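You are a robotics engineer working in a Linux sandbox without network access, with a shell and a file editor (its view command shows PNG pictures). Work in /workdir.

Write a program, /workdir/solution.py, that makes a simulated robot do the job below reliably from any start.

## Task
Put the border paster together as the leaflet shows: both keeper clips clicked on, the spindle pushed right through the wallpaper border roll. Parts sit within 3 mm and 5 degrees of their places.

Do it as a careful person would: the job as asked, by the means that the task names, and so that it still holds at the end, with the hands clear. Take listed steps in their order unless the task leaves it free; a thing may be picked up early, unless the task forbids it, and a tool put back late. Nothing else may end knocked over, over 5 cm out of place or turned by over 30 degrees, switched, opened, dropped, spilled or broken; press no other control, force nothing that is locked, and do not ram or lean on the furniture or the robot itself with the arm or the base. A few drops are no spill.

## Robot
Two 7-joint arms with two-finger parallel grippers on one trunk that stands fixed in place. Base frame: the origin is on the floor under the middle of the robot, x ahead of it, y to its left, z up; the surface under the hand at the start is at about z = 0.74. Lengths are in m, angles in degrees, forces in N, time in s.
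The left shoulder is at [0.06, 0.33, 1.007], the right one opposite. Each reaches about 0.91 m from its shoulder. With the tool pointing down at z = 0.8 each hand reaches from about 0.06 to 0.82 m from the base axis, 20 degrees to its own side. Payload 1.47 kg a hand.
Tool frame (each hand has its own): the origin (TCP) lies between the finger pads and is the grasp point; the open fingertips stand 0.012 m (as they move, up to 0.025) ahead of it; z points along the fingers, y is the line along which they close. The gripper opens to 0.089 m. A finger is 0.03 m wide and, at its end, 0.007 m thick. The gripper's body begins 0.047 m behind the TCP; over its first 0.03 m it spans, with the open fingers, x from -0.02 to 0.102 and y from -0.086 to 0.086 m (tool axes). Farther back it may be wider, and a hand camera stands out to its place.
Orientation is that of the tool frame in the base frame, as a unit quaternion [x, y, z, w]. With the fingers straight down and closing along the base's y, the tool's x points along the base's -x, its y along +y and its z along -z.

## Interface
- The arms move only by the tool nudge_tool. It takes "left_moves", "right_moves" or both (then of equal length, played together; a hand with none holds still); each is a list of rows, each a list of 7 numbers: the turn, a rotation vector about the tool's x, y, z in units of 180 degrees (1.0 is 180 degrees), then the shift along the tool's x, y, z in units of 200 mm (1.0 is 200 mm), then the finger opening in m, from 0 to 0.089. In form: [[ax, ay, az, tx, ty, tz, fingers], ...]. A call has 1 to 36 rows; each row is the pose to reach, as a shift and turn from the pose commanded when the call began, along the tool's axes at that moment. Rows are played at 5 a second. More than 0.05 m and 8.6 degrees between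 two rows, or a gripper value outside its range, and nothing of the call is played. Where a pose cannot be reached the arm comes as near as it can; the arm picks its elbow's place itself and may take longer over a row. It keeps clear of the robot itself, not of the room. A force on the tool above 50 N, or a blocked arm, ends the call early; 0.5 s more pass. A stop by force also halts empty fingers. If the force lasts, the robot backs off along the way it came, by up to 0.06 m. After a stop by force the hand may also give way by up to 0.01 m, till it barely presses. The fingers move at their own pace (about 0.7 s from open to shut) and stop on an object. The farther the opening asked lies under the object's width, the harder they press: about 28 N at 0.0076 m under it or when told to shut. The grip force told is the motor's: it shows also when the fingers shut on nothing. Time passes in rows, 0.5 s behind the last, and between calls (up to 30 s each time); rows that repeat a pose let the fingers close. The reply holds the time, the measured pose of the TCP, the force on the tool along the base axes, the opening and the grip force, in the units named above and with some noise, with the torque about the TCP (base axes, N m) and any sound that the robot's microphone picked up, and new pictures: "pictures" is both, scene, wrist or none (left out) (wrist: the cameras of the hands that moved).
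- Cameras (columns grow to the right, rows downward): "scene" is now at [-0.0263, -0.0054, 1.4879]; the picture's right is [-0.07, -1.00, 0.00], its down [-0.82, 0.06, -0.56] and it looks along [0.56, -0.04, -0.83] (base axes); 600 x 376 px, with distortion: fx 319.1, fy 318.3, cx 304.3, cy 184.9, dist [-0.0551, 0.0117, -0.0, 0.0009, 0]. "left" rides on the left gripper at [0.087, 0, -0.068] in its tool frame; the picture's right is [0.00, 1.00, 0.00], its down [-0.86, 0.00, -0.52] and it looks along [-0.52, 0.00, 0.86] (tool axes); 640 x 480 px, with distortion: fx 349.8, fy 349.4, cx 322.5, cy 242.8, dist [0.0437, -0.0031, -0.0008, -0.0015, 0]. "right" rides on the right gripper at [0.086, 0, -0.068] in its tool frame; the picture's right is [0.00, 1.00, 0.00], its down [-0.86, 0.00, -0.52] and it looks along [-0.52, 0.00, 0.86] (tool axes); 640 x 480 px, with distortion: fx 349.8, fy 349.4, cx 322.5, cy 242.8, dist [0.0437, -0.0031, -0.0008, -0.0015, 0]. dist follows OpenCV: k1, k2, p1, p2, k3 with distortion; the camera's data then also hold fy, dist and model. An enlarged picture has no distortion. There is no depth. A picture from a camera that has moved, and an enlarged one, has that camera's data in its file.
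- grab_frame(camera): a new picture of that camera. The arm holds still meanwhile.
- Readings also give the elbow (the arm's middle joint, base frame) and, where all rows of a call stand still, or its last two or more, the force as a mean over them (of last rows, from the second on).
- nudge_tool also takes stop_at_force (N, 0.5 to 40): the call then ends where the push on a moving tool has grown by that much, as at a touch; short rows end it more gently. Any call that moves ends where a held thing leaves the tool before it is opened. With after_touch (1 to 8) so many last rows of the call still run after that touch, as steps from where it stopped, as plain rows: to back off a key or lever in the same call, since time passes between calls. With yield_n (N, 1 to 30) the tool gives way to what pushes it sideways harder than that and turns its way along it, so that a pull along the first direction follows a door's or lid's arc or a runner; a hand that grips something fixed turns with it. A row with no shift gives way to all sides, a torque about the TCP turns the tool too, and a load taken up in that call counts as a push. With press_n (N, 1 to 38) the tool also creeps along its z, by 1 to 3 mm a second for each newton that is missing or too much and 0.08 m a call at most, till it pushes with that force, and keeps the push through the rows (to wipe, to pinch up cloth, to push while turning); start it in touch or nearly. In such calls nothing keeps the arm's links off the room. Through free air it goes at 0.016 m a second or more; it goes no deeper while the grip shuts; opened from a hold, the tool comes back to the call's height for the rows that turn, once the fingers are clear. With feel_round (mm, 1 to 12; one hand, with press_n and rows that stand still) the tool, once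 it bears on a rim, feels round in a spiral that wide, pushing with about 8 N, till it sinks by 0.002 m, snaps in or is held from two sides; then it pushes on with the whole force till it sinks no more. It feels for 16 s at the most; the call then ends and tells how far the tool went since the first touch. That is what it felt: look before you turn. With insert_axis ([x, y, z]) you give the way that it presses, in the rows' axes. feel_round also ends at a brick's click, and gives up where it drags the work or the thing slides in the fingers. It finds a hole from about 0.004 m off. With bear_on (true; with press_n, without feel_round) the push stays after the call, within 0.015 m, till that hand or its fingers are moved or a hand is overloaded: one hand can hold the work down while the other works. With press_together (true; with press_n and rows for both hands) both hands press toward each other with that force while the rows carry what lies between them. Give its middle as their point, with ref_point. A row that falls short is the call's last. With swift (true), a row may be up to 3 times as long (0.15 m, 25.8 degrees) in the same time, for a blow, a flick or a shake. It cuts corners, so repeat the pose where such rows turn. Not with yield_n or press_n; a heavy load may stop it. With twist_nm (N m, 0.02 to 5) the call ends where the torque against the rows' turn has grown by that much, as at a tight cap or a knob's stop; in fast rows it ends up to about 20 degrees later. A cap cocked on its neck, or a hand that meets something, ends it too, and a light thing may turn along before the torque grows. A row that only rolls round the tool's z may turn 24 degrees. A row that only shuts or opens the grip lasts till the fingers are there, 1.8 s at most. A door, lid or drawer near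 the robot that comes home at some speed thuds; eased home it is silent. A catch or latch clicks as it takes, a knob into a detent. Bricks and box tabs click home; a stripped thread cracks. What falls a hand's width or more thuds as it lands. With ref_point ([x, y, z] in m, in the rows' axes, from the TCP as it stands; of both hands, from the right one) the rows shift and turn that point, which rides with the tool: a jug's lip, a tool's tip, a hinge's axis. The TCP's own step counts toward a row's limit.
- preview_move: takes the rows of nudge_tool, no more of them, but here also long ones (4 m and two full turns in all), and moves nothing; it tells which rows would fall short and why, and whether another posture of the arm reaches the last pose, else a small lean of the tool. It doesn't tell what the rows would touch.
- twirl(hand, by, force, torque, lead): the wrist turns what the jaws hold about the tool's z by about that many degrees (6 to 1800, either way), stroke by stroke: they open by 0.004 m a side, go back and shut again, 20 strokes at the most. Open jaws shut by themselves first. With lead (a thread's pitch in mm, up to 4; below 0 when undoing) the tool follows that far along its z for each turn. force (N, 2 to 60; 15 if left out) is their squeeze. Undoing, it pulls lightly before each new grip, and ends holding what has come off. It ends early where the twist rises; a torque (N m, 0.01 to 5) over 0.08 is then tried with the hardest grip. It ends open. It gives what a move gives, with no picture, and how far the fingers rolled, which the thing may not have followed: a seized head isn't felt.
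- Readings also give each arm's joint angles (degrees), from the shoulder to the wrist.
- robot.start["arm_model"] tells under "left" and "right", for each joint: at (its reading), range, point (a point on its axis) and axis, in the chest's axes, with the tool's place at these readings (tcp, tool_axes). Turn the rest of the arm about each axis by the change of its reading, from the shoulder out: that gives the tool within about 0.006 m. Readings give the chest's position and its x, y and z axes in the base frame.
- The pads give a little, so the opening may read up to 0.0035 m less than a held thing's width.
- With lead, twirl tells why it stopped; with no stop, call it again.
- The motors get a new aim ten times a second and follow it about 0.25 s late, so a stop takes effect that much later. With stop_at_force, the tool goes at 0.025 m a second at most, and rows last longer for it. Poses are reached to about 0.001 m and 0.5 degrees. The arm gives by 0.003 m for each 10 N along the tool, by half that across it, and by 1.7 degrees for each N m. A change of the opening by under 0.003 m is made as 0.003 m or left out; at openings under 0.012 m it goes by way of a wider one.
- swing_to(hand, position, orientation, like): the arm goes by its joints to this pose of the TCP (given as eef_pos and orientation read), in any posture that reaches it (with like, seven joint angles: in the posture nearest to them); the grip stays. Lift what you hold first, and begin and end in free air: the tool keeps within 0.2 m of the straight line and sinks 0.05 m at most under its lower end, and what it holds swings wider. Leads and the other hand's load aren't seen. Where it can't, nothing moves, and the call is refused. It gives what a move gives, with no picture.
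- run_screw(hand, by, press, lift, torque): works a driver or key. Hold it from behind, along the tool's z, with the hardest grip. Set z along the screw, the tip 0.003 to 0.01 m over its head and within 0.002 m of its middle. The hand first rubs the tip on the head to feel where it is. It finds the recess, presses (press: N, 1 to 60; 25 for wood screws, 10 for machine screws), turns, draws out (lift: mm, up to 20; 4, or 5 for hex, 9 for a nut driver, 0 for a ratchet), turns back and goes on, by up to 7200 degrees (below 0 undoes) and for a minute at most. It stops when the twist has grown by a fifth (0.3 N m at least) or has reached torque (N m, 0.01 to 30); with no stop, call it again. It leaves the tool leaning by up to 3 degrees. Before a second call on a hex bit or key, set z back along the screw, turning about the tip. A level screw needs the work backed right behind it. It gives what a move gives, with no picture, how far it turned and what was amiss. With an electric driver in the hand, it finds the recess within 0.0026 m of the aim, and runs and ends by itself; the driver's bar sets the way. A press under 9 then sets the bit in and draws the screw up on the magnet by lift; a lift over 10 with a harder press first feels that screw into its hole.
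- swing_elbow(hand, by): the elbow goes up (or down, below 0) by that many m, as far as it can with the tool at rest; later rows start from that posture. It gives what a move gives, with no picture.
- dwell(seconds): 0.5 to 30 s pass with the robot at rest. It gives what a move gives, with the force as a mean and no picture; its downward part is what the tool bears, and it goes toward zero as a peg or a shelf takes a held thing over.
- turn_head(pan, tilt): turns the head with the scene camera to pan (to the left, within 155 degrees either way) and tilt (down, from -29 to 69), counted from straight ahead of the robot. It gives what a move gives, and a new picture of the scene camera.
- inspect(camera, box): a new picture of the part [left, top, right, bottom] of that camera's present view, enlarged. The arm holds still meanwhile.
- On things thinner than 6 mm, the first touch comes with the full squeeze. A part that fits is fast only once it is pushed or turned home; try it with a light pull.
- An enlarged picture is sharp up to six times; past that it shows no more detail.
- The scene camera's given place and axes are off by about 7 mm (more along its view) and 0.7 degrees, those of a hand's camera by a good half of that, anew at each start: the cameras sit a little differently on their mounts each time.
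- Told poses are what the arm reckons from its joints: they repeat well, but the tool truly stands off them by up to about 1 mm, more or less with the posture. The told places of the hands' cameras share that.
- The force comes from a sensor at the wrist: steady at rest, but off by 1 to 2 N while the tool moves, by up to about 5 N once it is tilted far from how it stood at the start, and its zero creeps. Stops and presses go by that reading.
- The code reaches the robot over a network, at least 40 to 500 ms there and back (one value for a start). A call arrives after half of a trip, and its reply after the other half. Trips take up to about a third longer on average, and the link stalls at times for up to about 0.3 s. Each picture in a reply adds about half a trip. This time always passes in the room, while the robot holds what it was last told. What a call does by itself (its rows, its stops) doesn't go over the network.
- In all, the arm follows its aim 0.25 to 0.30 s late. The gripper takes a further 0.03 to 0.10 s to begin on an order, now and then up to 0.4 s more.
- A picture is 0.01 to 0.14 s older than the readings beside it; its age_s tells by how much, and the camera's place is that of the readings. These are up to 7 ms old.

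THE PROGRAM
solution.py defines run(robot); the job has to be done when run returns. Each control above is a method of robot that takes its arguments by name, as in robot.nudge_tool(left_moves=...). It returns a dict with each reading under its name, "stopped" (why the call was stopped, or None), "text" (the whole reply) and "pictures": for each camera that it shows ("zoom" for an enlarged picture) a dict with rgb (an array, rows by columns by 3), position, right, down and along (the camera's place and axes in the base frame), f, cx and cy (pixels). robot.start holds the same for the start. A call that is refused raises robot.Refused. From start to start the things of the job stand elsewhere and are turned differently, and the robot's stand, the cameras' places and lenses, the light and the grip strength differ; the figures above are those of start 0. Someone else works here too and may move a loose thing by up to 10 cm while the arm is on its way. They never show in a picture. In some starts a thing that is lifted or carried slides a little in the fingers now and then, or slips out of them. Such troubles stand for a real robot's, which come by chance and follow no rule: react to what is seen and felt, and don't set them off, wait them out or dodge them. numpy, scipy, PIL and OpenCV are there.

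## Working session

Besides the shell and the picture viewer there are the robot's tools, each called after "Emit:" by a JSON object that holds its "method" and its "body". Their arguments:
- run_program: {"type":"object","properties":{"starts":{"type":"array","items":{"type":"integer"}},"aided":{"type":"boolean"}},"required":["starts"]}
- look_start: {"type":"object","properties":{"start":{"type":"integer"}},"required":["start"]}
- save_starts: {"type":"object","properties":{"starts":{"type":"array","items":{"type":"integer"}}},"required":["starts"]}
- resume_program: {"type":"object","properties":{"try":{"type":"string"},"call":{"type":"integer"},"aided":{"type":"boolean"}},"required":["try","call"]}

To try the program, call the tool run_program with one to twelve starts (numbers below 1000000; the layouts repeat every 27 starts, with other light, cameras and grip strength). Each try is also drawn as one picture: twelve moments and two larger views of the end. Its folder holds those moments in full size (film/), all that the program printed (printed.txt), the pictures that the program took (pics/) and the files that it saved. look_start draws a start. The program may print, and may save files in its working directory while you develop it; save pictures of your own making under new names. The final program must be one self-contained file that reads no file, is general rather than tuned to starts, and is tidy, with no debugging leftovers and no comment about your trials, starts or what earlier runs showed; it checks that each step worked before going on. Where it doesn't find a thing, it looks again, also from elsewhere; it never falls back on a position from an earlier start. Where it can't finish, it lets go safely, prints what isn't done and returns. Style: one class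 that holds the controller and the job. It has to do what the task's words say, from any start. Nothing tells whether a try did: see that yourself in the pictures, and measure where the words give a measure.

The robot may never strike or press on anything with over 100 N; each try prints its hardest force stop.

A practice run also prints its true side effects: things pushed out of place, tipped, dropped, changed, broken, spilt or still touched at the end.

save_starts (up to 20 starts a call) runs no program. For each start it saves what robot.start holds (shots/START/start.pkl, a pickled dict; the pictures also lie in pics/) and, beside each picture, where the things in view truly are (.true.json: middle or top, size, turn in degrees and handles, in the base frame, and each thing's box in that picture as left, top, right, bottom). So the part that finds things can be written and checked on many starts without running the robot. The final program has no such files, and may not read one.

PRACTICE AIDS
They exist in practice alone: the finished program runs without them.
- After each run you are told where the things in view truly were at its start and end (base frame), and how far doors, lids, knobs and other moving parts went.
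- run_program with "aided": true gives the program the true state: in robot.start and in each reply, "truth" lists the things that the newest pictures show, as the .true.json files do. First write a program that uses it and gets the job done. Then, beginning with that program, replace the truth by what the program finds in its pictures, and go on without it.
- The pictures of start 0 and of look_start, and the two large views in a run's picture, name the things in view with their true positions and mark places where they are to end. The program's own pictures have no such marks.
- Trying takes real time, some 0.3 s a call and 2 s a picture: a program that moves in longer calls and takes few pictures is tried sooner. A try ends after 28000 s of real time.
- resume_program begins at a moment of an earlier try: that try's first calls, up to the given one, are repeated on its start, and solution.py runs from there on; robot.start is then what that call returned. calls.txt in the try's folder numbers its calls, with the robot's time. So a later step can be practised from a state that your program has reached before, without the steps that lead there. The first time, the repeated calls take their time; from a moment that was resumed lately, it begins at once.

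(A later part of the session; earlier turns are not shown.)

Emit:
{"method": "run_program", "body": {"starts": [26,53,236,237,238,239]}}

```text
start 26: the program ran to its end; ended at 719 s after 336 calls; force stops 0; side effects: none; picture: runs/033_start26/film.png
truly, at the start (base frame, m): paster frame middle [0.471, -0.025, 0.791], turned -179.0 degrees; paste trough middle [0.706, -0.33, 0.756], turned 67.0 degrees; white bearing block middle [0.363, -0.508, 0.752], turned -23.0 degrees; blue bearing block middle [0.322, 0.068, 0.757], turned -167.0 degrees; white bearing block middle [0.381, -0.41, 0.752], turned -149.0 degrees; blue bearing block middle [0.653, -0.199, 0.757], turned 16.0 degrees; ribbed paste roller middle [0.308, 0.258, 0.772], turned -100.0 degrees; press roller middle [0.377, 0.246, 0.772], turned -100.0 degrees; guide rod middle [0.576, 0.23, 0.747], turned 86.0 degrees; roll spindle middle [0.494, 0.217, 0.772], turned -100.0 degrees; wiper bar middle [0.515, -0.268, 0.75], turned 52.0 degrees; wallpaper border roll middle [0.494, -0.448, 0.766], turned -16.0 degrees; keeper clip middle [0.396, -0.182, 0.746], turned -70.0 degrees; keeper clip middle [0.408, -0.33, 0.746], turned -11.0 degrees; roller rest middle [0.402, 0.241, 0.758], turned -100.0 degrees; leaflet middle [0.745, 0.067, 0.873], turned -82.0 degrees
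truly, at the end (base frame, m): paster frame middle [0.469, -0.027, 0.791], turned -179.0 degrees; paste trough middle [0.468, 0.008, 0.764], turned -179.0 degrees; white bearing block middle [0.547, 0.009, 0.788], turned 1.0 degrees; blue bearing block middle [0.546, 0.009, 0.817], turned 1.0 degrees; white bearing block middle [0.39, 0.007, 0.788], turned 1.0 degrees; blue bearing block middle [0.39, 0.007, 0.817], turned -179.0 degrees; ribbed paste roller middle [0.469, 0.008, 0.792], turned 1.0 degrees; press roller middle [0.467, 0.009, 0.826], turned 1.0 degrees; guide rod middle [0.469, -0.043, 0.8], turned -179.0 degrees; roll spindle middle [0.463, -0.095, 0.784], turned -179.0 degrees; wiper bar middle [0.468, 0.056, 0.796], turned 1.0 degrees; wallpaper border roll middle [0.47, -0.096, 0.785], turned 0.0 degrees; keeper clip middle [0.39, 0.007, 0.84], turned 1.0 degrees; keeper clip middle [0.546, 0.009, 0.84], turned -179.0 degrees; yellow tester pot middle [0.445, -0.56, 0.755], turned -60.0 degrees; green mailer left inner wall middle [0.386, -0.676, 0.741], turned to -0.0 degrees (shut 90.0, open 0.0)
truly, parts that move: green mailer left inner wall turns from 90 (shut) to 0 (open) degrees: -0 at the start, -0 to -0 on the way, -0 at the end
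The paster is put together.

start 53: the program ran to its end; ended at 826 s after 381 calls; force stops 0; side effects: none; picture: runs/033_start53/film.png
truly, at the start (base frame, m): paster frame middle [0.471, -0.025, 0.791], turned -179.0 degrees; paste trough middle [0.706, -0.33, 0.756], turned 67.0 degrees; white bearing block middle [0.363, -0.508, 0.752], turned -23.0 degrees; blue bearing block middle [0.322, 0.068, 0.757], turned -167.0 degrees; white bearing block middle [0.381, -0.41, 0.752], turned -149.0 degrees; blue bearing block middle [0.653, -0.199, 0.757], turned 16.0 degrees; ribbed paste roller middle [0.308, 0.258, 0.772], turned -100.0 degrees; press roller middle [0.377, 0.246, 0.772], turned -100.0 degrees; guide rod middle [0.576, 0.23, 0.747], turned 86.0 degrees; roll spindle middle [0.494, 0.217, 0.772], turned -100.0 degrees; wiper bar middle [0.515, -0.268, 0.75], turned 52.0 degrees; wallpaper border roll middle [0.494, -0.448, 0.766], turned -16.0 degrees; keeper clip middle [0.396, -0.182, 0.746], turned -70.0 degrees; keeper clip middle [0.408, -0.33, 0.746], turned -11.0 degrees; roller rest middle [0.402, 0.241, 0.758], turned -100.0 degrees; leaflet middle [0.745, 0.067, 0.873], turned -82.0 degrees
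truly, at the end (base frame, m): paster frame middle [0.47, -0.026, 0.791], turned -179.0 degrees; paste trough middle [0.47, 0.01, 0.764], turned -179.0 degrees; blue bearing block middle [0.548, 0.011, 0.817], turned -179.0 degrees; white bearing block middle [0.391, 0.008, 0.788], turned 1.0 degrees; blue bearing block middle [0.391, 0.008, 0.817], turned -179.0 degrees; ribbed paste roller middle [0.469, 0.01, 0.792], turned 1.0 degrees; press roller middle [0.469, 0.009, 0.826], turned 1.0 degrees; guide rod middle [0.471, -0.042, 0.8], turned -179.0 degrees; roll spindle middle [0.465, -0.094, 0.784], turned -179.0 degrees; wiper bar middle [0.468, 0.058, 0.796], turned -179.0 degrees; wallpaper border roll middle [0.472, -0.093, 0.785], turned 1.0 degrees; keeper clip middle [0.392, 0.008, 0.84], turned 1.0 degrees; keeper clip middle [0.548, 0.011, 0.84], turned 1.0 degrees; yellow tester pot middle [0.445, -0.56, 0.755], turned -60.0 degrees; green mailer left inner wall middle [0.386, -0.676, 0.741], turned to -0.0 degrees (shut 90.0, open 0.0); green mailer left wall top middle [0.386, -0.705, 0.741], turned to -0.0 degrees (shut 90.0, open 0.0)
truly, parts that move: green mailer left inner wall turns from 90 (shut) to 0 (open) degrees: -0 at the start, -0 to -0 on the way, -0 at the end; green mailer left wall top turns from 90 (shut) to 0 (open) degrees: -0 at the start, -0 to -0 on the way, -0 at the end
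Setback: the clip 2 slipped out of the fingers.
Setback: the wiper slipped out of the fingers.
The paster is put together.

start 236: the program ran to its end; ended at 836 s after 383 calls; force stops 0; side effects: none; picture: runs/033_start236/film.png
truly, at the start (base frame, m): paster frame middle [0.413, 0.057, 0.791], turned 78.0 degrees; paste trough middle [0.471, -0.151, 0.756], turned -84.0 degrees; white bearing block middle [0.544, -0.116, 0.752], turned 63.0 degrees; blue bearing block middle [0.296, 0.2, 0.757], turned -107.0 degrees; white bearing block middle [0.327, -0.296, 0.752], turned 157.0 degrees; blue bearing block middle [0.39, -0.089, 0.757], turned -140.0 degrees; ribbed paste roller middle [0.318, 0.321, 0.762], turned 56.0 degrees; press roller middle [0.413, 0.33, 0.772], turned -84.0 degrees; guide rod middle [0.571, 0.342, 0.748], turned -128.0 degrees; roll spindle middle [0.533, 0.336, 0.772], turned -84.0 degrees; wiper bar middle [0.596, -0.286, 0.75], turned -84.0 degrees; wallpaper border roll middle [0.468, -0.338, 0.766], turned -133.0 degrees; keeper clip middle [0.383, -0.211, 0.746], turned 82.0 degrees; keeper clip middle [0.298, -0.356, 0.746], turned -133.0 degrees; roller rest middle [0.438, 0.333, 0.758], turned -84.0 degrees; leaflet middle [0.785, -0.001, 0.873], turned -96.0 degrees
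truly, at the end (base frame, m): paster frame middle [0.438, 0.037, 0.791], turned 105.0 degrees; paste trough middle [0.472, 0.046, 0.764], turned -75.0 degrees; white bearing block middle [0.492, -0.029, 0.788], turned 105.0 degrees; blue bearing block middle [0.492, -0.029, 0.817], turned -75.0 degrees; white bearing block middle [0.451, 0.121, 0.788], turned 105.0 degrees; blue bearing block middle [0.451, 0.121, 0.817], turned -75.0 degrees; ribbed paste roller middle [0.472, 0.046, 0.792], turned 105.0 degrees; press roller middle [0.472, 0.045, 0.826], turned -75.0 degrees; guide rod middle [0.423, 0.033, 0.8], turned -75.0 degrees; roll spindle middle [0.371, 0.025, 0.784], turned 105.0 degrees; wiper bar middle [0.518, 0.058, 0.796], turned -75.0 degrees; wallpaper border roll middle [0.373, 0.02, 0.785], turned -75.0 degrees; keeper clip middle [0.492, -0.029, 0.84], turned 105.0 degrees; keeper clip middle [0.451, 0.121, 0.84], turned -74.0 degrees; green mailer left wall top middle [0.386, -0.605, 0.741], turned to -0.0 degrees (shut 90.0, open 0.0); green mailer left inner wall middle [0.386, -0.576, 0.741], turned to -0.0 degrees (shut 90.0, open 0.0)
truly, parts that move: green mailer left wall top turns from 90 (shut) to 0 (open) degrees: -0 at the start, -0 to -0 on the way, -0 at the end; green mailer left inner wall turns from 90 (shut) to 0 (open) degrees: -0 at the start, -0 to -0 on the way, -0 at the end
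Setback: the fingers missed the white block 2.
The paster is put together.

start 237: the program ran to its end; ended at 767 s after 372 calls; force stops 0; side effects: none; picture: runs/033_start237/film.png
truly, at the start (base frame, m): paster frame middle [0.514, -0.09, 0.791], turned 98.0 degrees; paste trough middle [0.383, -0.533, 0.756], turned 109.0 degrees; white bearing block middle [0.477, -0.233, 0.752], turned 175.0 degrees; blue bearing block middle [0.609, 0.058, 0.757], turned -118.0 degrees; white bearing block middle [0.421, -0.299, 0.752], turned -139.0 degrees; blue bearing block middle [0.444, -0.42, 0.757], turned 2.0 degrees; ribbed paste roller middle [0.357, 0.196, 0.772], turned -78.0 degrees; press roller middle [0.425, 0.211, 0.772], turned -78.0 degrees; guide rod middle [0.567, 0.191, 0.75], turned 160.0 degrees; roll spindle middle [0.544, 0.23, 0.772], turned -78.0 degrees; wiper bar middle [0.645, -0.321, 0.75], turned -75.0 degrees; wallpaper border roll middle [0.558, -0.455, 0.766], turned 94.0 degrees; keeper clip middle [0.503, -0.293, 0.746], turned -117.0 degrees; keeper clip middle [0.48, -0.49, 0.746], turned 34.0 degrees; roller rest middle [0.45, 0.216, 0.758], turned -78.0 degrees; leaflet middle [0.791, -0.079, 0.873], turned -90.0 degrees
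truly, at the end (base frame, m): paster frame middle [0.499, -0.119, 0.791], turned 124.0 degrees; paste trough middle [0.528, -0.1, 0.764], turned 124.0 degrees; white bearing block middle [0.571, -0.165, 0.788], turned 124.0 degrees; blue bearing block middle [0.484, -0.036, 0.817], turned -56.0 degrees; white bearing block middle [0.484, -0.036, 0.788], turned 124.0 degrees; blue bearing block middle [0.571, -0.165, 0.817], turned 124.0 degrees; ribbed paste roller middle [0.528, -0.101, 0.792], turned -56.0 degrees; press roller middle [0.528, -0.101, 0.826], turned -56.0 degrees; guide rod middle [0.486, -0.128, 0.8], turned -56.0 degrees; roll spindle middle [0.439, -0.152, 0.784], turned 124.0 degrees; wiper bar middle [0.568, -0.074, 0.796], turned -56.0 degrees; wallpaper border roll middle [0.443, -0.156, 0.785], turned 124.0 degrees; keeper clip middle [0.571, -0.164, 0.84], turned 124.0 degrees; keeper clip middle [0.484, -0.035, 0.84], turned -56.0 degrees; yellow tester pot middle [0.495, -0.61, 0.755], turned -60.0 degrees; green mailer left inner wall middle [0.436, -0.726, 0.741], turned to -0.0 degrees (shut 90.0, open 0.0)
truly, parts that move: green mailer left inner wall turns from 90 (shut) to 0 (open) degrees: -0 at the start, -0 to -0 on the way, -0 at the end
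The paster is put together.

start 238: the program ran to its end; ended at 714 s after 359 calls; force stops 0; side effects: none; picture: runs/033_start238/film.png
truly, at the start (base frame, m): paster frame middle [0.478, -0.012, 0.791], turned -97.0 degrees; paste trough middle [0.461, -0.233, 0.756], turned -89.0 degrees; white bearing block middle [0.621, -0.005, 0.752], turned 3.0 degrees; blue bearing block middle [0.371, -0.161, 0.757], turned 160.0 degrees; white bearing block middle [0.395, -0.372, 0.752], turned 117.0 degrees; blue bearing block middle [0.65, -0.137, 0.757], turned 166.0 degrees; ribbed paste roller middle [0.29, 0.09, 0.762], turned 93.0 degrees; press roller middle [0.434, 0.263, 0.772], turned -85.0 degrees; guide rod middle [0.677, 0.173, 0.747], turned 92.0 degrees; roll spindle middle [0.554, 0.266, 0.772], turned -85.0 degrees; wiper bar middle [0.561, -0.241, 0.75], turned 72.0 degrees; wallpaper border roll middle [0.513, -0.414, 0.766], turned 143.0 degrees; keeper clip middle [0.297, -0.182, 0.746], turned 130.0 degrees; keeper clip middle [0.336, -0.306, 0.746], turned -3.0 degrees; roller rest middle [0.459, 0.265, 0.758], turned -85.0 degrees
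truly, at the end (base frame, m): paster frame middle [0.478, -0.012, 0.791], turned -97.0 degrees; paste trough middle [0.443, -0.008, 0.764], turned 83.0 degrees; white bearing block middle [0.434, -0.086, 0.788], turned 83.0 degrees; blue bearing block middle [0.452, 0.069, 0.817], turned 83.0 degrees; white bearing block middle [0.452, 0.069, 0.788], turned -97.0 degrees; blue bearing block middle [0.434, -0.086, 0.817], turned -97.0 degrees; ribbed paste roller middle [0.443, -0.007, 0.792], turned -97.0 degrees; press roller middle [0.443, -0.008, 0.826], turned 83.0 degrees; guide rod middle [0.493, -0.015, 0.8], turned -97.0 degrees; roll spindle middle [0.544, -0.027, 0.784], turned -97.0 degrees; wiper bar middle [0.396, -0.002, 0.796], turned -97.0 degrees; wallpaper border roll middle [0.546, -0.021, 0.785], turned -97.0 degrees; keeper clip middle [0.434, -0.086, 0.84], turned -97.0 degrees; keeper clip middle [0.452, 0.069, 0.84], turned 83.0 degrees; yellow tester pot middle [0.445, -0.56, 0.755], turned -60.0 degrees; green mailer left inner wall middle [0.386, -0.676, 0.741], turned to -0.0 degrees (shut 90.0, open 0.0)
truly, parts that move: green mailer left inner wall turns from 90 (shut) to 0 (open) degrees: -0 at the start, -0 to -0 on the way, -0 at the end
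Setback: the wiper slipped out of the fingers.
The paster is put together.

start 239: the program ran to its end; ended at 769 s after 356 calls; force stops 0; side effects: none; picture: runs/033_start239/film.png
truly, at the start (base frame, m): paster frame middle [0.549, 0.109, 0.791], turned 176.0 degrees; paste trough middle [0.496, -0.057, 0.756], turned 172.0 degrees; white bearing block middle [0.315, -0.242, 0.752], turned 154.0 degrees; blue bearing block middle [0.363, 0.034, 0.757], turned -17.0 degrees; white bearing block middle [0.315, -0.033, 0.752], turned 172.0 degrees; blue bearing block middle [0.493, -0.192, 0.757], turned 45.0 degrees; ribbed paste roller middle [0.341, 0.169, 0.762], turned 126.0 degrees; press roller middle [0.436, 0.393, 0.772], turned -81.0 degrees; guide rod middle [0.59, 0.427, 0.75], turned 11.0 degrees; roll spindle middle [0.556, 0.404, 0.772], turned -81.0 degrees; wiper bar middle [0.596, -0.129, 0.75], turned -173.0 degrees; wallpaper border roll middle [0.619, -0.299, 0.766], turned 33.0 degrees; keeper clip middle [0.346, -0.123, 0.746], turned 7.0 degrees; keeper clip middle [0.459, -0.284, 0.746], turned -175.0 degrees; roller rest middle [0.461, 0.397, 0.758], turned -81.0 degrees; yellow tester pot middle [0.445, -0.41, 0.755], turned -60.0 degrees
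truly, at the end (base frame, m): paster frame middle [0.549, 0.109, 0.791], turned 176.0 degrees; paste trough middle [0.55, 0.144, 0.764], turned -4.0 degrees; white bearing block middle [0.473, 0.149, 0.788], turned 176.0 degrees; blue bearing block middle [0.473, 0.149, 0.817], turned 176.0 degrees; ribbed paste roller middle [0.551, 0.144, 0.792], turned 176.0 degrees; press roller middle [0.552, 0.143, 0.826], turned -4.0 degrees; guide rod middle [0.548, 0.092, 0.8], turned -4.0 degrees; roll spindle middle [0.538, 0.041, 0.784], turned 176.0 degrees; wiper bar middle [0.554, 0.192, 0.796], turned -4.0 degrees; wallpaper border roll middle [0.546, 0.041, 0.785], turned 176.0 degrees; keeper clip middle [0.629, 0.139, 0.84], turned 176.0 degrees; keeper clip middle [0.473, 0.149, 0.84], turned -4.0 degrees; green mailer left outer wall middle [0.386, -0.585, 0.741], turned to -0.0 degrees (shut 90.0, open 0.0); green mailer left front ear middle [0.315, -0.595, 0.741], turned to -0.0 degrees (shut 90.0, open 0.0); green mailer left wall top middle [0.386, -0.555, 0.741], turned to -0.0 degrees (shut 90.0, open 0.0); green mailer left inner wall middle [0.386, -0.526, 0.741], turned to -0.0 degrees (shut 90.0, open 0.0)
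truly, parts that move: green mailer left outer wall turns from 90 (shut) to 0 (open) degrees: -0 at the start, -0 to -0 on the way, -0 at the end; green mailer left front ear turns from 90 (shut) to 0 (open) degrees: -0 at the start, -0 to -0 on the way, -0 at the end; green mailer left inner wall turns from 90 (shut) to 0 (open) degrees: -0 at the start, -0 to -0 on the way, -0 at the end; green mailer left lid wing turns from 90 (shut) to 0 (open) degrees: 0 at the start, 0 to 0 on the way, 0 at the end; green mailer left wall top turns from 90 (shut) to 0 (open) degrees: -0 at the start, -0 to -0 on the way, -0 at the end
Setback: the fingers missed the trough.
Setback: the trough slipped out of the fingers.
The paster is put together.
```

```bash
cd /workdir; ls; ls dev; cat dev/build.sh; wc -l solution.py dev/p*.py
```

```text
__pycache__
dev
pics
runs
shots
solution.py
start0
tmp
ba.py
ba2.py
build.sh
ccheck.py
cstat.py
dims.py
drop.py
dry.py
dry2.py
hooks.py
lg.sh
lib.py
lst.py
mini.py
mont.py
off.py
p1_geom.py
p2_models.py
p3_vision.py
p4_arm.py
p5_find.py
p6_job.py
rect.py
res.py
rs.py
rv.py
show.py
st.py
sub.py
surv.py
t1.py
t10.py
t11.py
t12.py
t2.py
t3.py
t4.py
t5.py
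t6.py
t7.py
t8.py
t9.py
tb.py
tb_cases.py
truth.py
tsurv.py
tsurv.sh
vs.py
x.py
x1.py
x_survey.py
#!/bin/bash
# build.sh [dev [extra]]
cd /workdir/dev
cat p1_geom.py p2_models.py p3_vision.py p4_arm.py p5_find.py p6_job.py > ../solution.py
if [ "$1" = dev ]; then cat truth.py hooks.py >> ../solution.py; [ -n "$2" ] && cat "$2" >> ../solution.py; fi
python3 -m py_compile ../solution.py && wc -l ../solution.py
  2391 solution.py
   167 dev/p1_geom.py
   137 dev/p2_models.py
   189 dev/p3_vision.py
   272 dev/p4_arm.py
   450 dev/p5_find.py
  1022 dev/p6_job.py
  4628 total
```

```bash
cd /workdir; dev/build.sh; awk 'length>120' solution.py | wc -l; cat dev/p1_geom.py dev/p2_models.py
```

```text
2237 ../solution.py
0
"""Assembles the border paster as its leaflet shows.

Every part is a small solid model. Parts are found by colour and measured by
fitting the model's edges to pictures of the hand cameras. Just above its place
a carried part and the frame are measured in the same picture, and the part is
then lowered under force watch.

Poses are 4x4 matrices in metres; the models are written down in millimetres.
"""
import itertools
from types import SimpleNamespace

import cv2
import numpy as np
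from scipy.optimize import least_squares
from scipy.spatial import ConvexHull, cKDTree
from scipy.spatial.transform import Rotation

MM = 0.001
DEG = np.pi / 180
HANDS = ("left", "right")


# ---------------------------------------------------------------- poses

def shift(x=0.0, y=0.0, z=0.0):
    pose = np.eye(4)
    pose[:3, 3] = x, y, z
    return pose


def twist(vector):
    """The pose of a rotation vector followed by a shift (six numbers)."""
    pose = shift(*vector[3:])
    pose[:3, :3] = cv2.Rodrigues(np.array(vector[:3], float))[0]
    return pose


def untwist(pose):
    return np.r_[Rotation.from_matrix(pose[:3, :3]).as_rotvec(), pose[:3, 3]]


def turn(axis, degrees):
    return twist(np.eye(6)["xyz".index(axis)] * degrees * DEG)


def inverse(pose):
    return np.linalg.inv(pose)


def apply(pose, points):
    return np.asarray(points) @ pose[:3, :3].T + pose[:3, 3]


def unit(vectors):
    return vectors / (np.linalg.norm(vectors, axis=-1, keepdims=True) + 1e-12)


def heading(vector):
    return np.arctan2(vector[1], vector[0]) / DEG


def at(pose, point):
    """The pose's axes, set at another point."""
    moved = pose.copy()
    moved[:3, 3] = point
    return moved


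# ---------------------------------------------------------------- solid models

def box(xs, ys, zs):
    return np.array(list(itertools.product(xs, ys, zs)), float)


def bar(xs, profile):
    """A convex (y, z) profile drawn out along x."""
    return np.array([(x, y, z) for x in xs for y, z in profile], float)


def mirrored(solids, axis, middle=0.0):
    copies = [solid.copy() for solid in solids]
    for solid in copies:
        solid[:, axis] = 2 * middle - solid[:, axis]
    return solids + copies


def lathe(profile, rings=(), pose=np.eye(4)):
    """A turned piece: (x, radius) steps, and (x, radius) rings that show as edges."""
    return SimpleNamespace(profile=np.array(profile) * MM, rings=np.array(rings).reshape(-1, 2) * MM, pose=pose)


def both_ends(half):
    return [(-x, r) for x, r in half[::-1]] + list(half)


def circle(x, radius, count):
    phase = np.arange(count) * 2 * np.pi / count
    return np.c_[np.full(count, x), radius * np.cos(phase), radius * np.sin(phase)]


def along(start, end, step):
    count = max(1, int(np.linalg.norm(end - start) / step))
    return start + np.outer((np.arange(count) + 0.5) / count, end - start)


def depth_in(shape, points):
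    """How far each point lies inside the model (below zero: outside)."""
    heights = points @ shape.planes[:, :3].T + shape.planes[:, 3]
    return -np.maximum.reduceat(heights, shape.firsts, axis=1).min(axis=1)


def sharp_edges(hull, step):
    """Yields points on the hull's edges with their direction and the two faces' normals."""
    for face, neighbours in enumerate(hull.neighbors):
        for other in neighbours[neighbours > face]:
            first, second = hull.equations[face, :3], hull.equations[other, :3]
            if first @ second < 0.94:
                start, end = hull.points[np.intersect1d(hull.simplices[face], hull.simplices[other])]
                for point in along(start, end, step):
                    yield point, unit(end - start), first, second


def skin_points(hull, step):
    points = []
    for a, b, c in hull.points[hull.simplices]:
        count = int(max(np.linalg.norm(b - a), np.linalg.norm(c - a), np.linalg.norm(c - b)) / step) + 1
        u, v = np.mgrid[:count + 1, :count + 1].reshape(2, -1) / count
        points.append((a + np.outer(u, b - a) + np.outer(v, c - a))[u + v <= 1.0001])
    return np.vstack(points)


def model(blocks=(), lathes=(), step=2.0):
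    """A union of convex blocks and turned pieces, with what sight and planning need of it."""
    step *= MM
    hulls = [ConvexHull(block * MM) for block in blocks]
    edges = [edge for hull in hulls for edge in sharp_edges(hull, step)]
    for piece in lathes:
        for (x0, r0), (x1, r1) in zip(piece.profile, piece.profile[1:]):
            if x1 > x0:
                hulls.append(ConvexHull(apply(piece.pose, np.vstack([circle(x0, r0, 16), circle(x1, r1, 16)]))))
    planes = [np.unique(hull.equations.round(7), axis=0) for hull in hulls]
    shape = SimpleNamespace(solids=[hull.points for hull in hulls], planes=np.vstack(planes), lathes=lathes, step=step,
                            riders=[], firsts=np.cumsum([0] + [len(rows) for rows in planes[:-1]]))
    points, ways = [], []
    if edges:
        point, way, first, second = map(np.array, zip(*edges))
        free = np.ones(len(point), bool)
        for a, b in ((first, second), (second, first)):
            on_face = unit(a * np.sum(a * b, axis=1, keepdims=True) - b)
            free &= depth_in(shape, point + (0.1 * a + 0.2 * on_face) * MM) < 0
        points.append(point[free])
        ways.append(way[free])
    for piece in lathes:
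        for x, radius in piece.rings:
            ring = circle(x, radius, max(12, int(2 * np.pi * radius / step)))
            points.append(apply(piece.pose, ring))
            ways.append(unit(np.cross([1, 0, 0], ring)) @ piece.pose[:3, :3].T)
    shape.edge_points, shape.edge_ways = np.vstack(points), np.vstack(ways)
    skin = np.vstack([skin_points(hull, 2 * MM if step < 4 * MM else step) for hull in hulls])
    shape.skin = skin[np.unique((skin / (3 * MM)).round(), axis=0, return_index=True)[1]]
    shape.corners = np.vstack(shape.solids)
    shape.bounds = np.array([[shape.corners.min(axis=0), shape.corners.max(axis=0)]])
    shape.radius = np.linalg.norm(shape.corners, axis=1).max()
    return shape


# The frame's axes: x across to the spindle knob's side, y to the back, z up from the table.
WALL_X, TOWER_Y, WIPER_Y, ROD_Y, ROLL_Y = 78.0, -34.9, -82.8, 16.2, 68.0
FLOOR_Z, SLOT_Z, POST_Z, WIPER_Z, ROD_Z, HOLE_Z = 7.0, 35.1, 93.1, 45.1, 55.5, 44.0
REST_NOTCHES = (-95.0, -25.0, 35.0, 95.0)
REST_AXLE_Z = 32.0
# Thinner shafts are bright steel. Their flanks mirror the table, so they are drawn as thin as they look.
STEEL_RADIUS, STEEL_GIRTH = 6.0, 1.33


def upright(xs, front, back, foot, top, bevel_front=0.0, bevel_back=0.0):
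    return bar(xs, [(front, foot), (back, foot), (back, top - bevel_back), (back - bevel_back, top),
                    (front + bevel_front, top), (front, top - bevel_front)])


def frame_model():
    xs, low, high, end = (72.05, 83.9), 65.2, 71.1, 104.8
    side = [upright(xs, -end, WIPER_Y - 3, 0, low, 0, 1.5),
            upright(xs, WIPER_Y - 3, WIPER_Y + 3, 0, WIPER_Z),
            upright(xs, WIPER_Y + 3, TOWER_Y - 27.9, 0, low, 1.5),
            upright(xs, TOWER_Y - 27.9, TOWER_Y - 12.55, 0, POST_Z, 0, 1.5),
            upright(xs, TOWER_Y - 12.55, TOWER_Y + 12.55, 0, SLOT_Z),
            upright(xs, TOWER_Y + 12.55, TOWER_Y + 27.9, 0, POST_Z, 1.5),
            upright(xs, TOWER_Y + 27.9, ROD_Y - 4.5, 0, high, 0, 1.2),
            upright(xs, ROD_Y - 4.5, ROD_Y + 4.5, 0, ROD_Z),
            upright(xs, ROD_Y + 4.5, end, 0, high, 1.2),
            box((36.1, 47.9), (ROLL_Y - 28, ROLL_Y + 28), (FLOOR_Z, 17.3)),
            upright((ROLL_Y - 12, ROLL_Y + 12), 54.5, 58.4, FLOOR_Z, 33, 3)[:, [1, 0, 2]],
            upright((TOWER_Y - 12, TOWER_Y + 12), 66, 71.1, FLOOR_Z, 14.1, 2.7)[:, [1, 0, 2]]]
    side += mirrored([upright((36.1, 47.9), ROLL_Y + 28, ROLL_Y + 32.8, FLOOR_Z, 45.4, 2.8)], 1, ROLL_Y)
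    side += mirrored([upright((30, 59.9), TOWER_Y + 28.6, TOWER_Y + 33.7, FLOOR_Z, 14.1, 2.6)], 1, TOWER_Y)
    pins = [lathe([(0, 2.5), (8.7, 2.5), (9.9, 1.5)], [(9.9, 1.5)], shift(x * MM, y * MM, POST_Z * MM) @ turn("y", -90))
            for x in (-WALL_X, WALL_X) for y in (TOWER_Y - 20.5, TOWER_Y + 20.5)]
    mouths = lathe([], [(xs[1], 6.5), (-xs[0], 6.5)], shift(0, ROLL_Y * MM, HOLE_Z * MM))
    return model(mirrored(side, 0) + [box((-xs[0], xs[0]), (-end, end), (0, FLOOR_Z))], pins + [mouths], 3.0)


def block_model(height):
    top, foot, seat = height / 2 - 0.2, 0.2 - height / 2, height / 2 - 11
    half = [upright((-6.5, 6.5), 4.45, 11.9, foot, top, 1.3)]
    half += mirrored([upright((6.5, 9.35), 4.45, 15.85, foot, top, 1.3)], 0)
    return model(mirrored(half, 1) + [box((-9.35, 9.35), (-4.45, 4.45), (foot, seat))], step=1.0)


def trough_model():
    zs = (-16.4, 16.4)
    long_wall = np.array([(side * x, y, z) for side in (-1, 1) for x, y in ((65.2, 25.2), (62.7, 27.7)) for z in zs])
    return model(mirrored([long_wall], 1) + mirrored([box((62.6, 65.2), (-25.2, 25.2), zs)], 0)
                 + [box((-62.6, 62.6), (-25.2, 25.2), (zs[0], -14))])


def roller_model(radius):
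    half = [(60, radius), (60, 9.5), (68, 5), (68, 3.1), (91, 3.1)]
    return model(lathes=[lathe(both_ends(half), both_ends([(60, radius), (68, 5), (91, 3.1)]))])


def rest_model():
    ends = [-114.8] + [y + side for y in REST_NOTCHES for side in (-4.6, 4.6)] + [114.8]
    rail = [box((73, 82.9), ys, (0, 27.8 if index % 2 else 35.7)) for index, ys in enumerate(zip(ends, ends[1:]))]
    return model(mirrored(rail, 0) + [box((-73, 73), (y - 9.85, y + 9.85), (0, 5.8)) for y in (-60, 65)], step=3.0)


def clip_model():
    holes = [lathe([], [(x, 3.0) for x in (-5.8, 5.8)], shift(y=y * MM) @ turn("y", -90)) for y in (-20.5, 20.5)]
    return model([box((-8.92, 8.92), (-27.85, 27.85), (-5.8, 5.8))], holes, 1.0)


def wiper_model():
    blade = [(-7, -9.8), (7, -9.8), (7, 1.8), (1, 9.8), (-1, 9.8), (-7, 1.8)]
    return model([bar((-70.5, 70.5), blade)] + mirrored([box((70.5, 88.7), (-2.4, 2.4), (-9.8, 1.8))], 0))


def turned_model(profile, rings, pose=np.eye(4)):
    return model(lathes=[lathe(profile, rings, pose)])


def pinch(axis, width, depth, x=0.0, y=0.0, z=0.0, cost=0.0):
    """A way to hold a thing: the axis to close along, and how far the fingertips go past a point of it."""
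    return SimpleNamespace(axis="xyz".index(axis), width=width * MM, least=width * MM, depth=depth * MM,
                           point=np.array([x, y, z]) * MM, cost=cost)


def kind(shape, colour, count=1, pinches=(), slide=0.0, lead=0.0, axle_heights=(), two_way=True):
    """A sort of thing. Those with axle heights are round about x; two-way ones may be turned end for end.

    slide is how far a grip may lie off its point, lead how far above its place a part first meets the frame.
    """
    return SimpleNamespace(shape=shape, colour=colour, count=count, pinches=pinches, slide=slide * MM,
                           lead=lead * MM, axle_heights=np.array(axle_heights) * MM, round=bool(axle_heights),
                           twins=[turn("z", 0), turn("z", 180)][:1 + two_way], knob=None)


def make_kinds():
    rod = both_ends([(69, 5.2), (71, 4), (71, 3.1), (89, 3.1)])
    spindle = [(-101, 1.5), (-96, 3.1), (78, 3.1), (78, 10.7), (100, 10.7)]
    roll_rings = both_ends([(42.6, 26.5), (47.4, 26.5), (53, 26.5), (53, 8)])
    kinds = {
        "leaflet": kind(model([bar((-212, 212), [(0, 0), (152, 264), (191, 0)])], step=8.0), "printed", two_way=False),
        "frame": kind(frame_model(), "green", two_way=False,
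                      pinches=[pinch("x", 11.9, 8, x, y, z, cost) for x in (-WALL_X, WALL_X)
                               for y, z, cost in ((60, 64, 0), (-107, 57, 0.3))]),
        "rest": kind(rest_model(), "wood", two_way=False),
        "trough": kind(trough_model(), "yellow", 1, [pinch("y", 55.4, 0.5), pinch("z", 32.8, 4)], 30, 8),
        "paste roller": kind(roller_model(21.8), "pale", 1, [pinch("y", 43.6, 6)], 20, 14,
                             (21.8, REST_AXLE_Z)),
        "roll": kind(turned_model([(-53, 26.5), (53, 26.5)], roll_rings), "printed", 1,
                     [pinch("y", 53, 8)], 10, 8, (26.5,)),
        "press roller": kind(roller_model(12), "dark", 1, [pinch("y", 24, 8)], 20, 14, (12, REST_AXLE_Z)),
        "wiper": kind(wiper_model(), "red", 1, [pinch("y", 14, 3, z=-4), pinch("z", 19.6, 5.3)], 30, 20),
        "pot": kind(turned_model([(-15, 20), (15, 20)], [(-15, 20), (15, 20)], turn("y", -90)), "yellow"),
        "spindle": kind(turned_model(spindle, [(-101, 1.5), (-96, 3.1), (78, 10.7), (100, 10.7)]), "grey", 1,
                        [pinch("y", 21.6, 6, x=97.5), pinch("y", 7.8, 4, x=10)], 0, 0, (7, REST_AXLE_Z), False),
        "rod": kind(turned_model(rod, both_ends([(71, 4), (89, 3.1)])), "grey", 1, [pinch("y", 13.8, 4.5)],
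                    40, 16, (10, REST_AXLE_Z)),
        "clip": kind(clip_model(), "orange", 2,
                     [pinch("x", 17.8, 3.5), pinch("y", 55.7, 3.5, cost=3), pinch("z", 11.6, 5)], 8, 10),
        "blue block": kind(block_model(33.5), "blue", 2,
                           [pinch("x", 18.7, 1), pinch("y", 31.7, 4), pinch("z", 33.1, 4)], 7, 35),
        "white block": kind(block_model(24), "pale", 2,
                            [pinch("x", 18.7, 4), pinch("y", 31.7, 4), pinch("z", 23.6, 4)], 7, 59)}
    kinds["spindle"].knob = turned_model(spindle[-2:], spindle[-2:])
    for name, sort in kinds.items():
        sort.name = name
    return kinds


def make_steps():
    """The leaflet's steps: each part's name and its place in the frame."""
    def single(name, y, z, x=0.0):
        return [(name, shift(x * MM, y * MM, z * MM))]

    def pair(name, z):
        return single(name, TOWER_Y, z, -WALL_X) + single(name, TOWER_Y, z, WALL_X)

    return (single("trough", TOWER_Y, 24) + pair("white block", 47.7) + single("paste roller", TOWER_Y, 52)
            + pair("blue block", 76.6) + single("press roller", TOWER_Y, 85.7) + pair("clip", 100)
            + single("wiper", WIPER_Y, 55.8) + single("rod", ROD_Y, 60) + single("roll", ROLL_Y, 44)
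            + single("spindle", ROLL_Y, HOLE_Z, 5.8))
```

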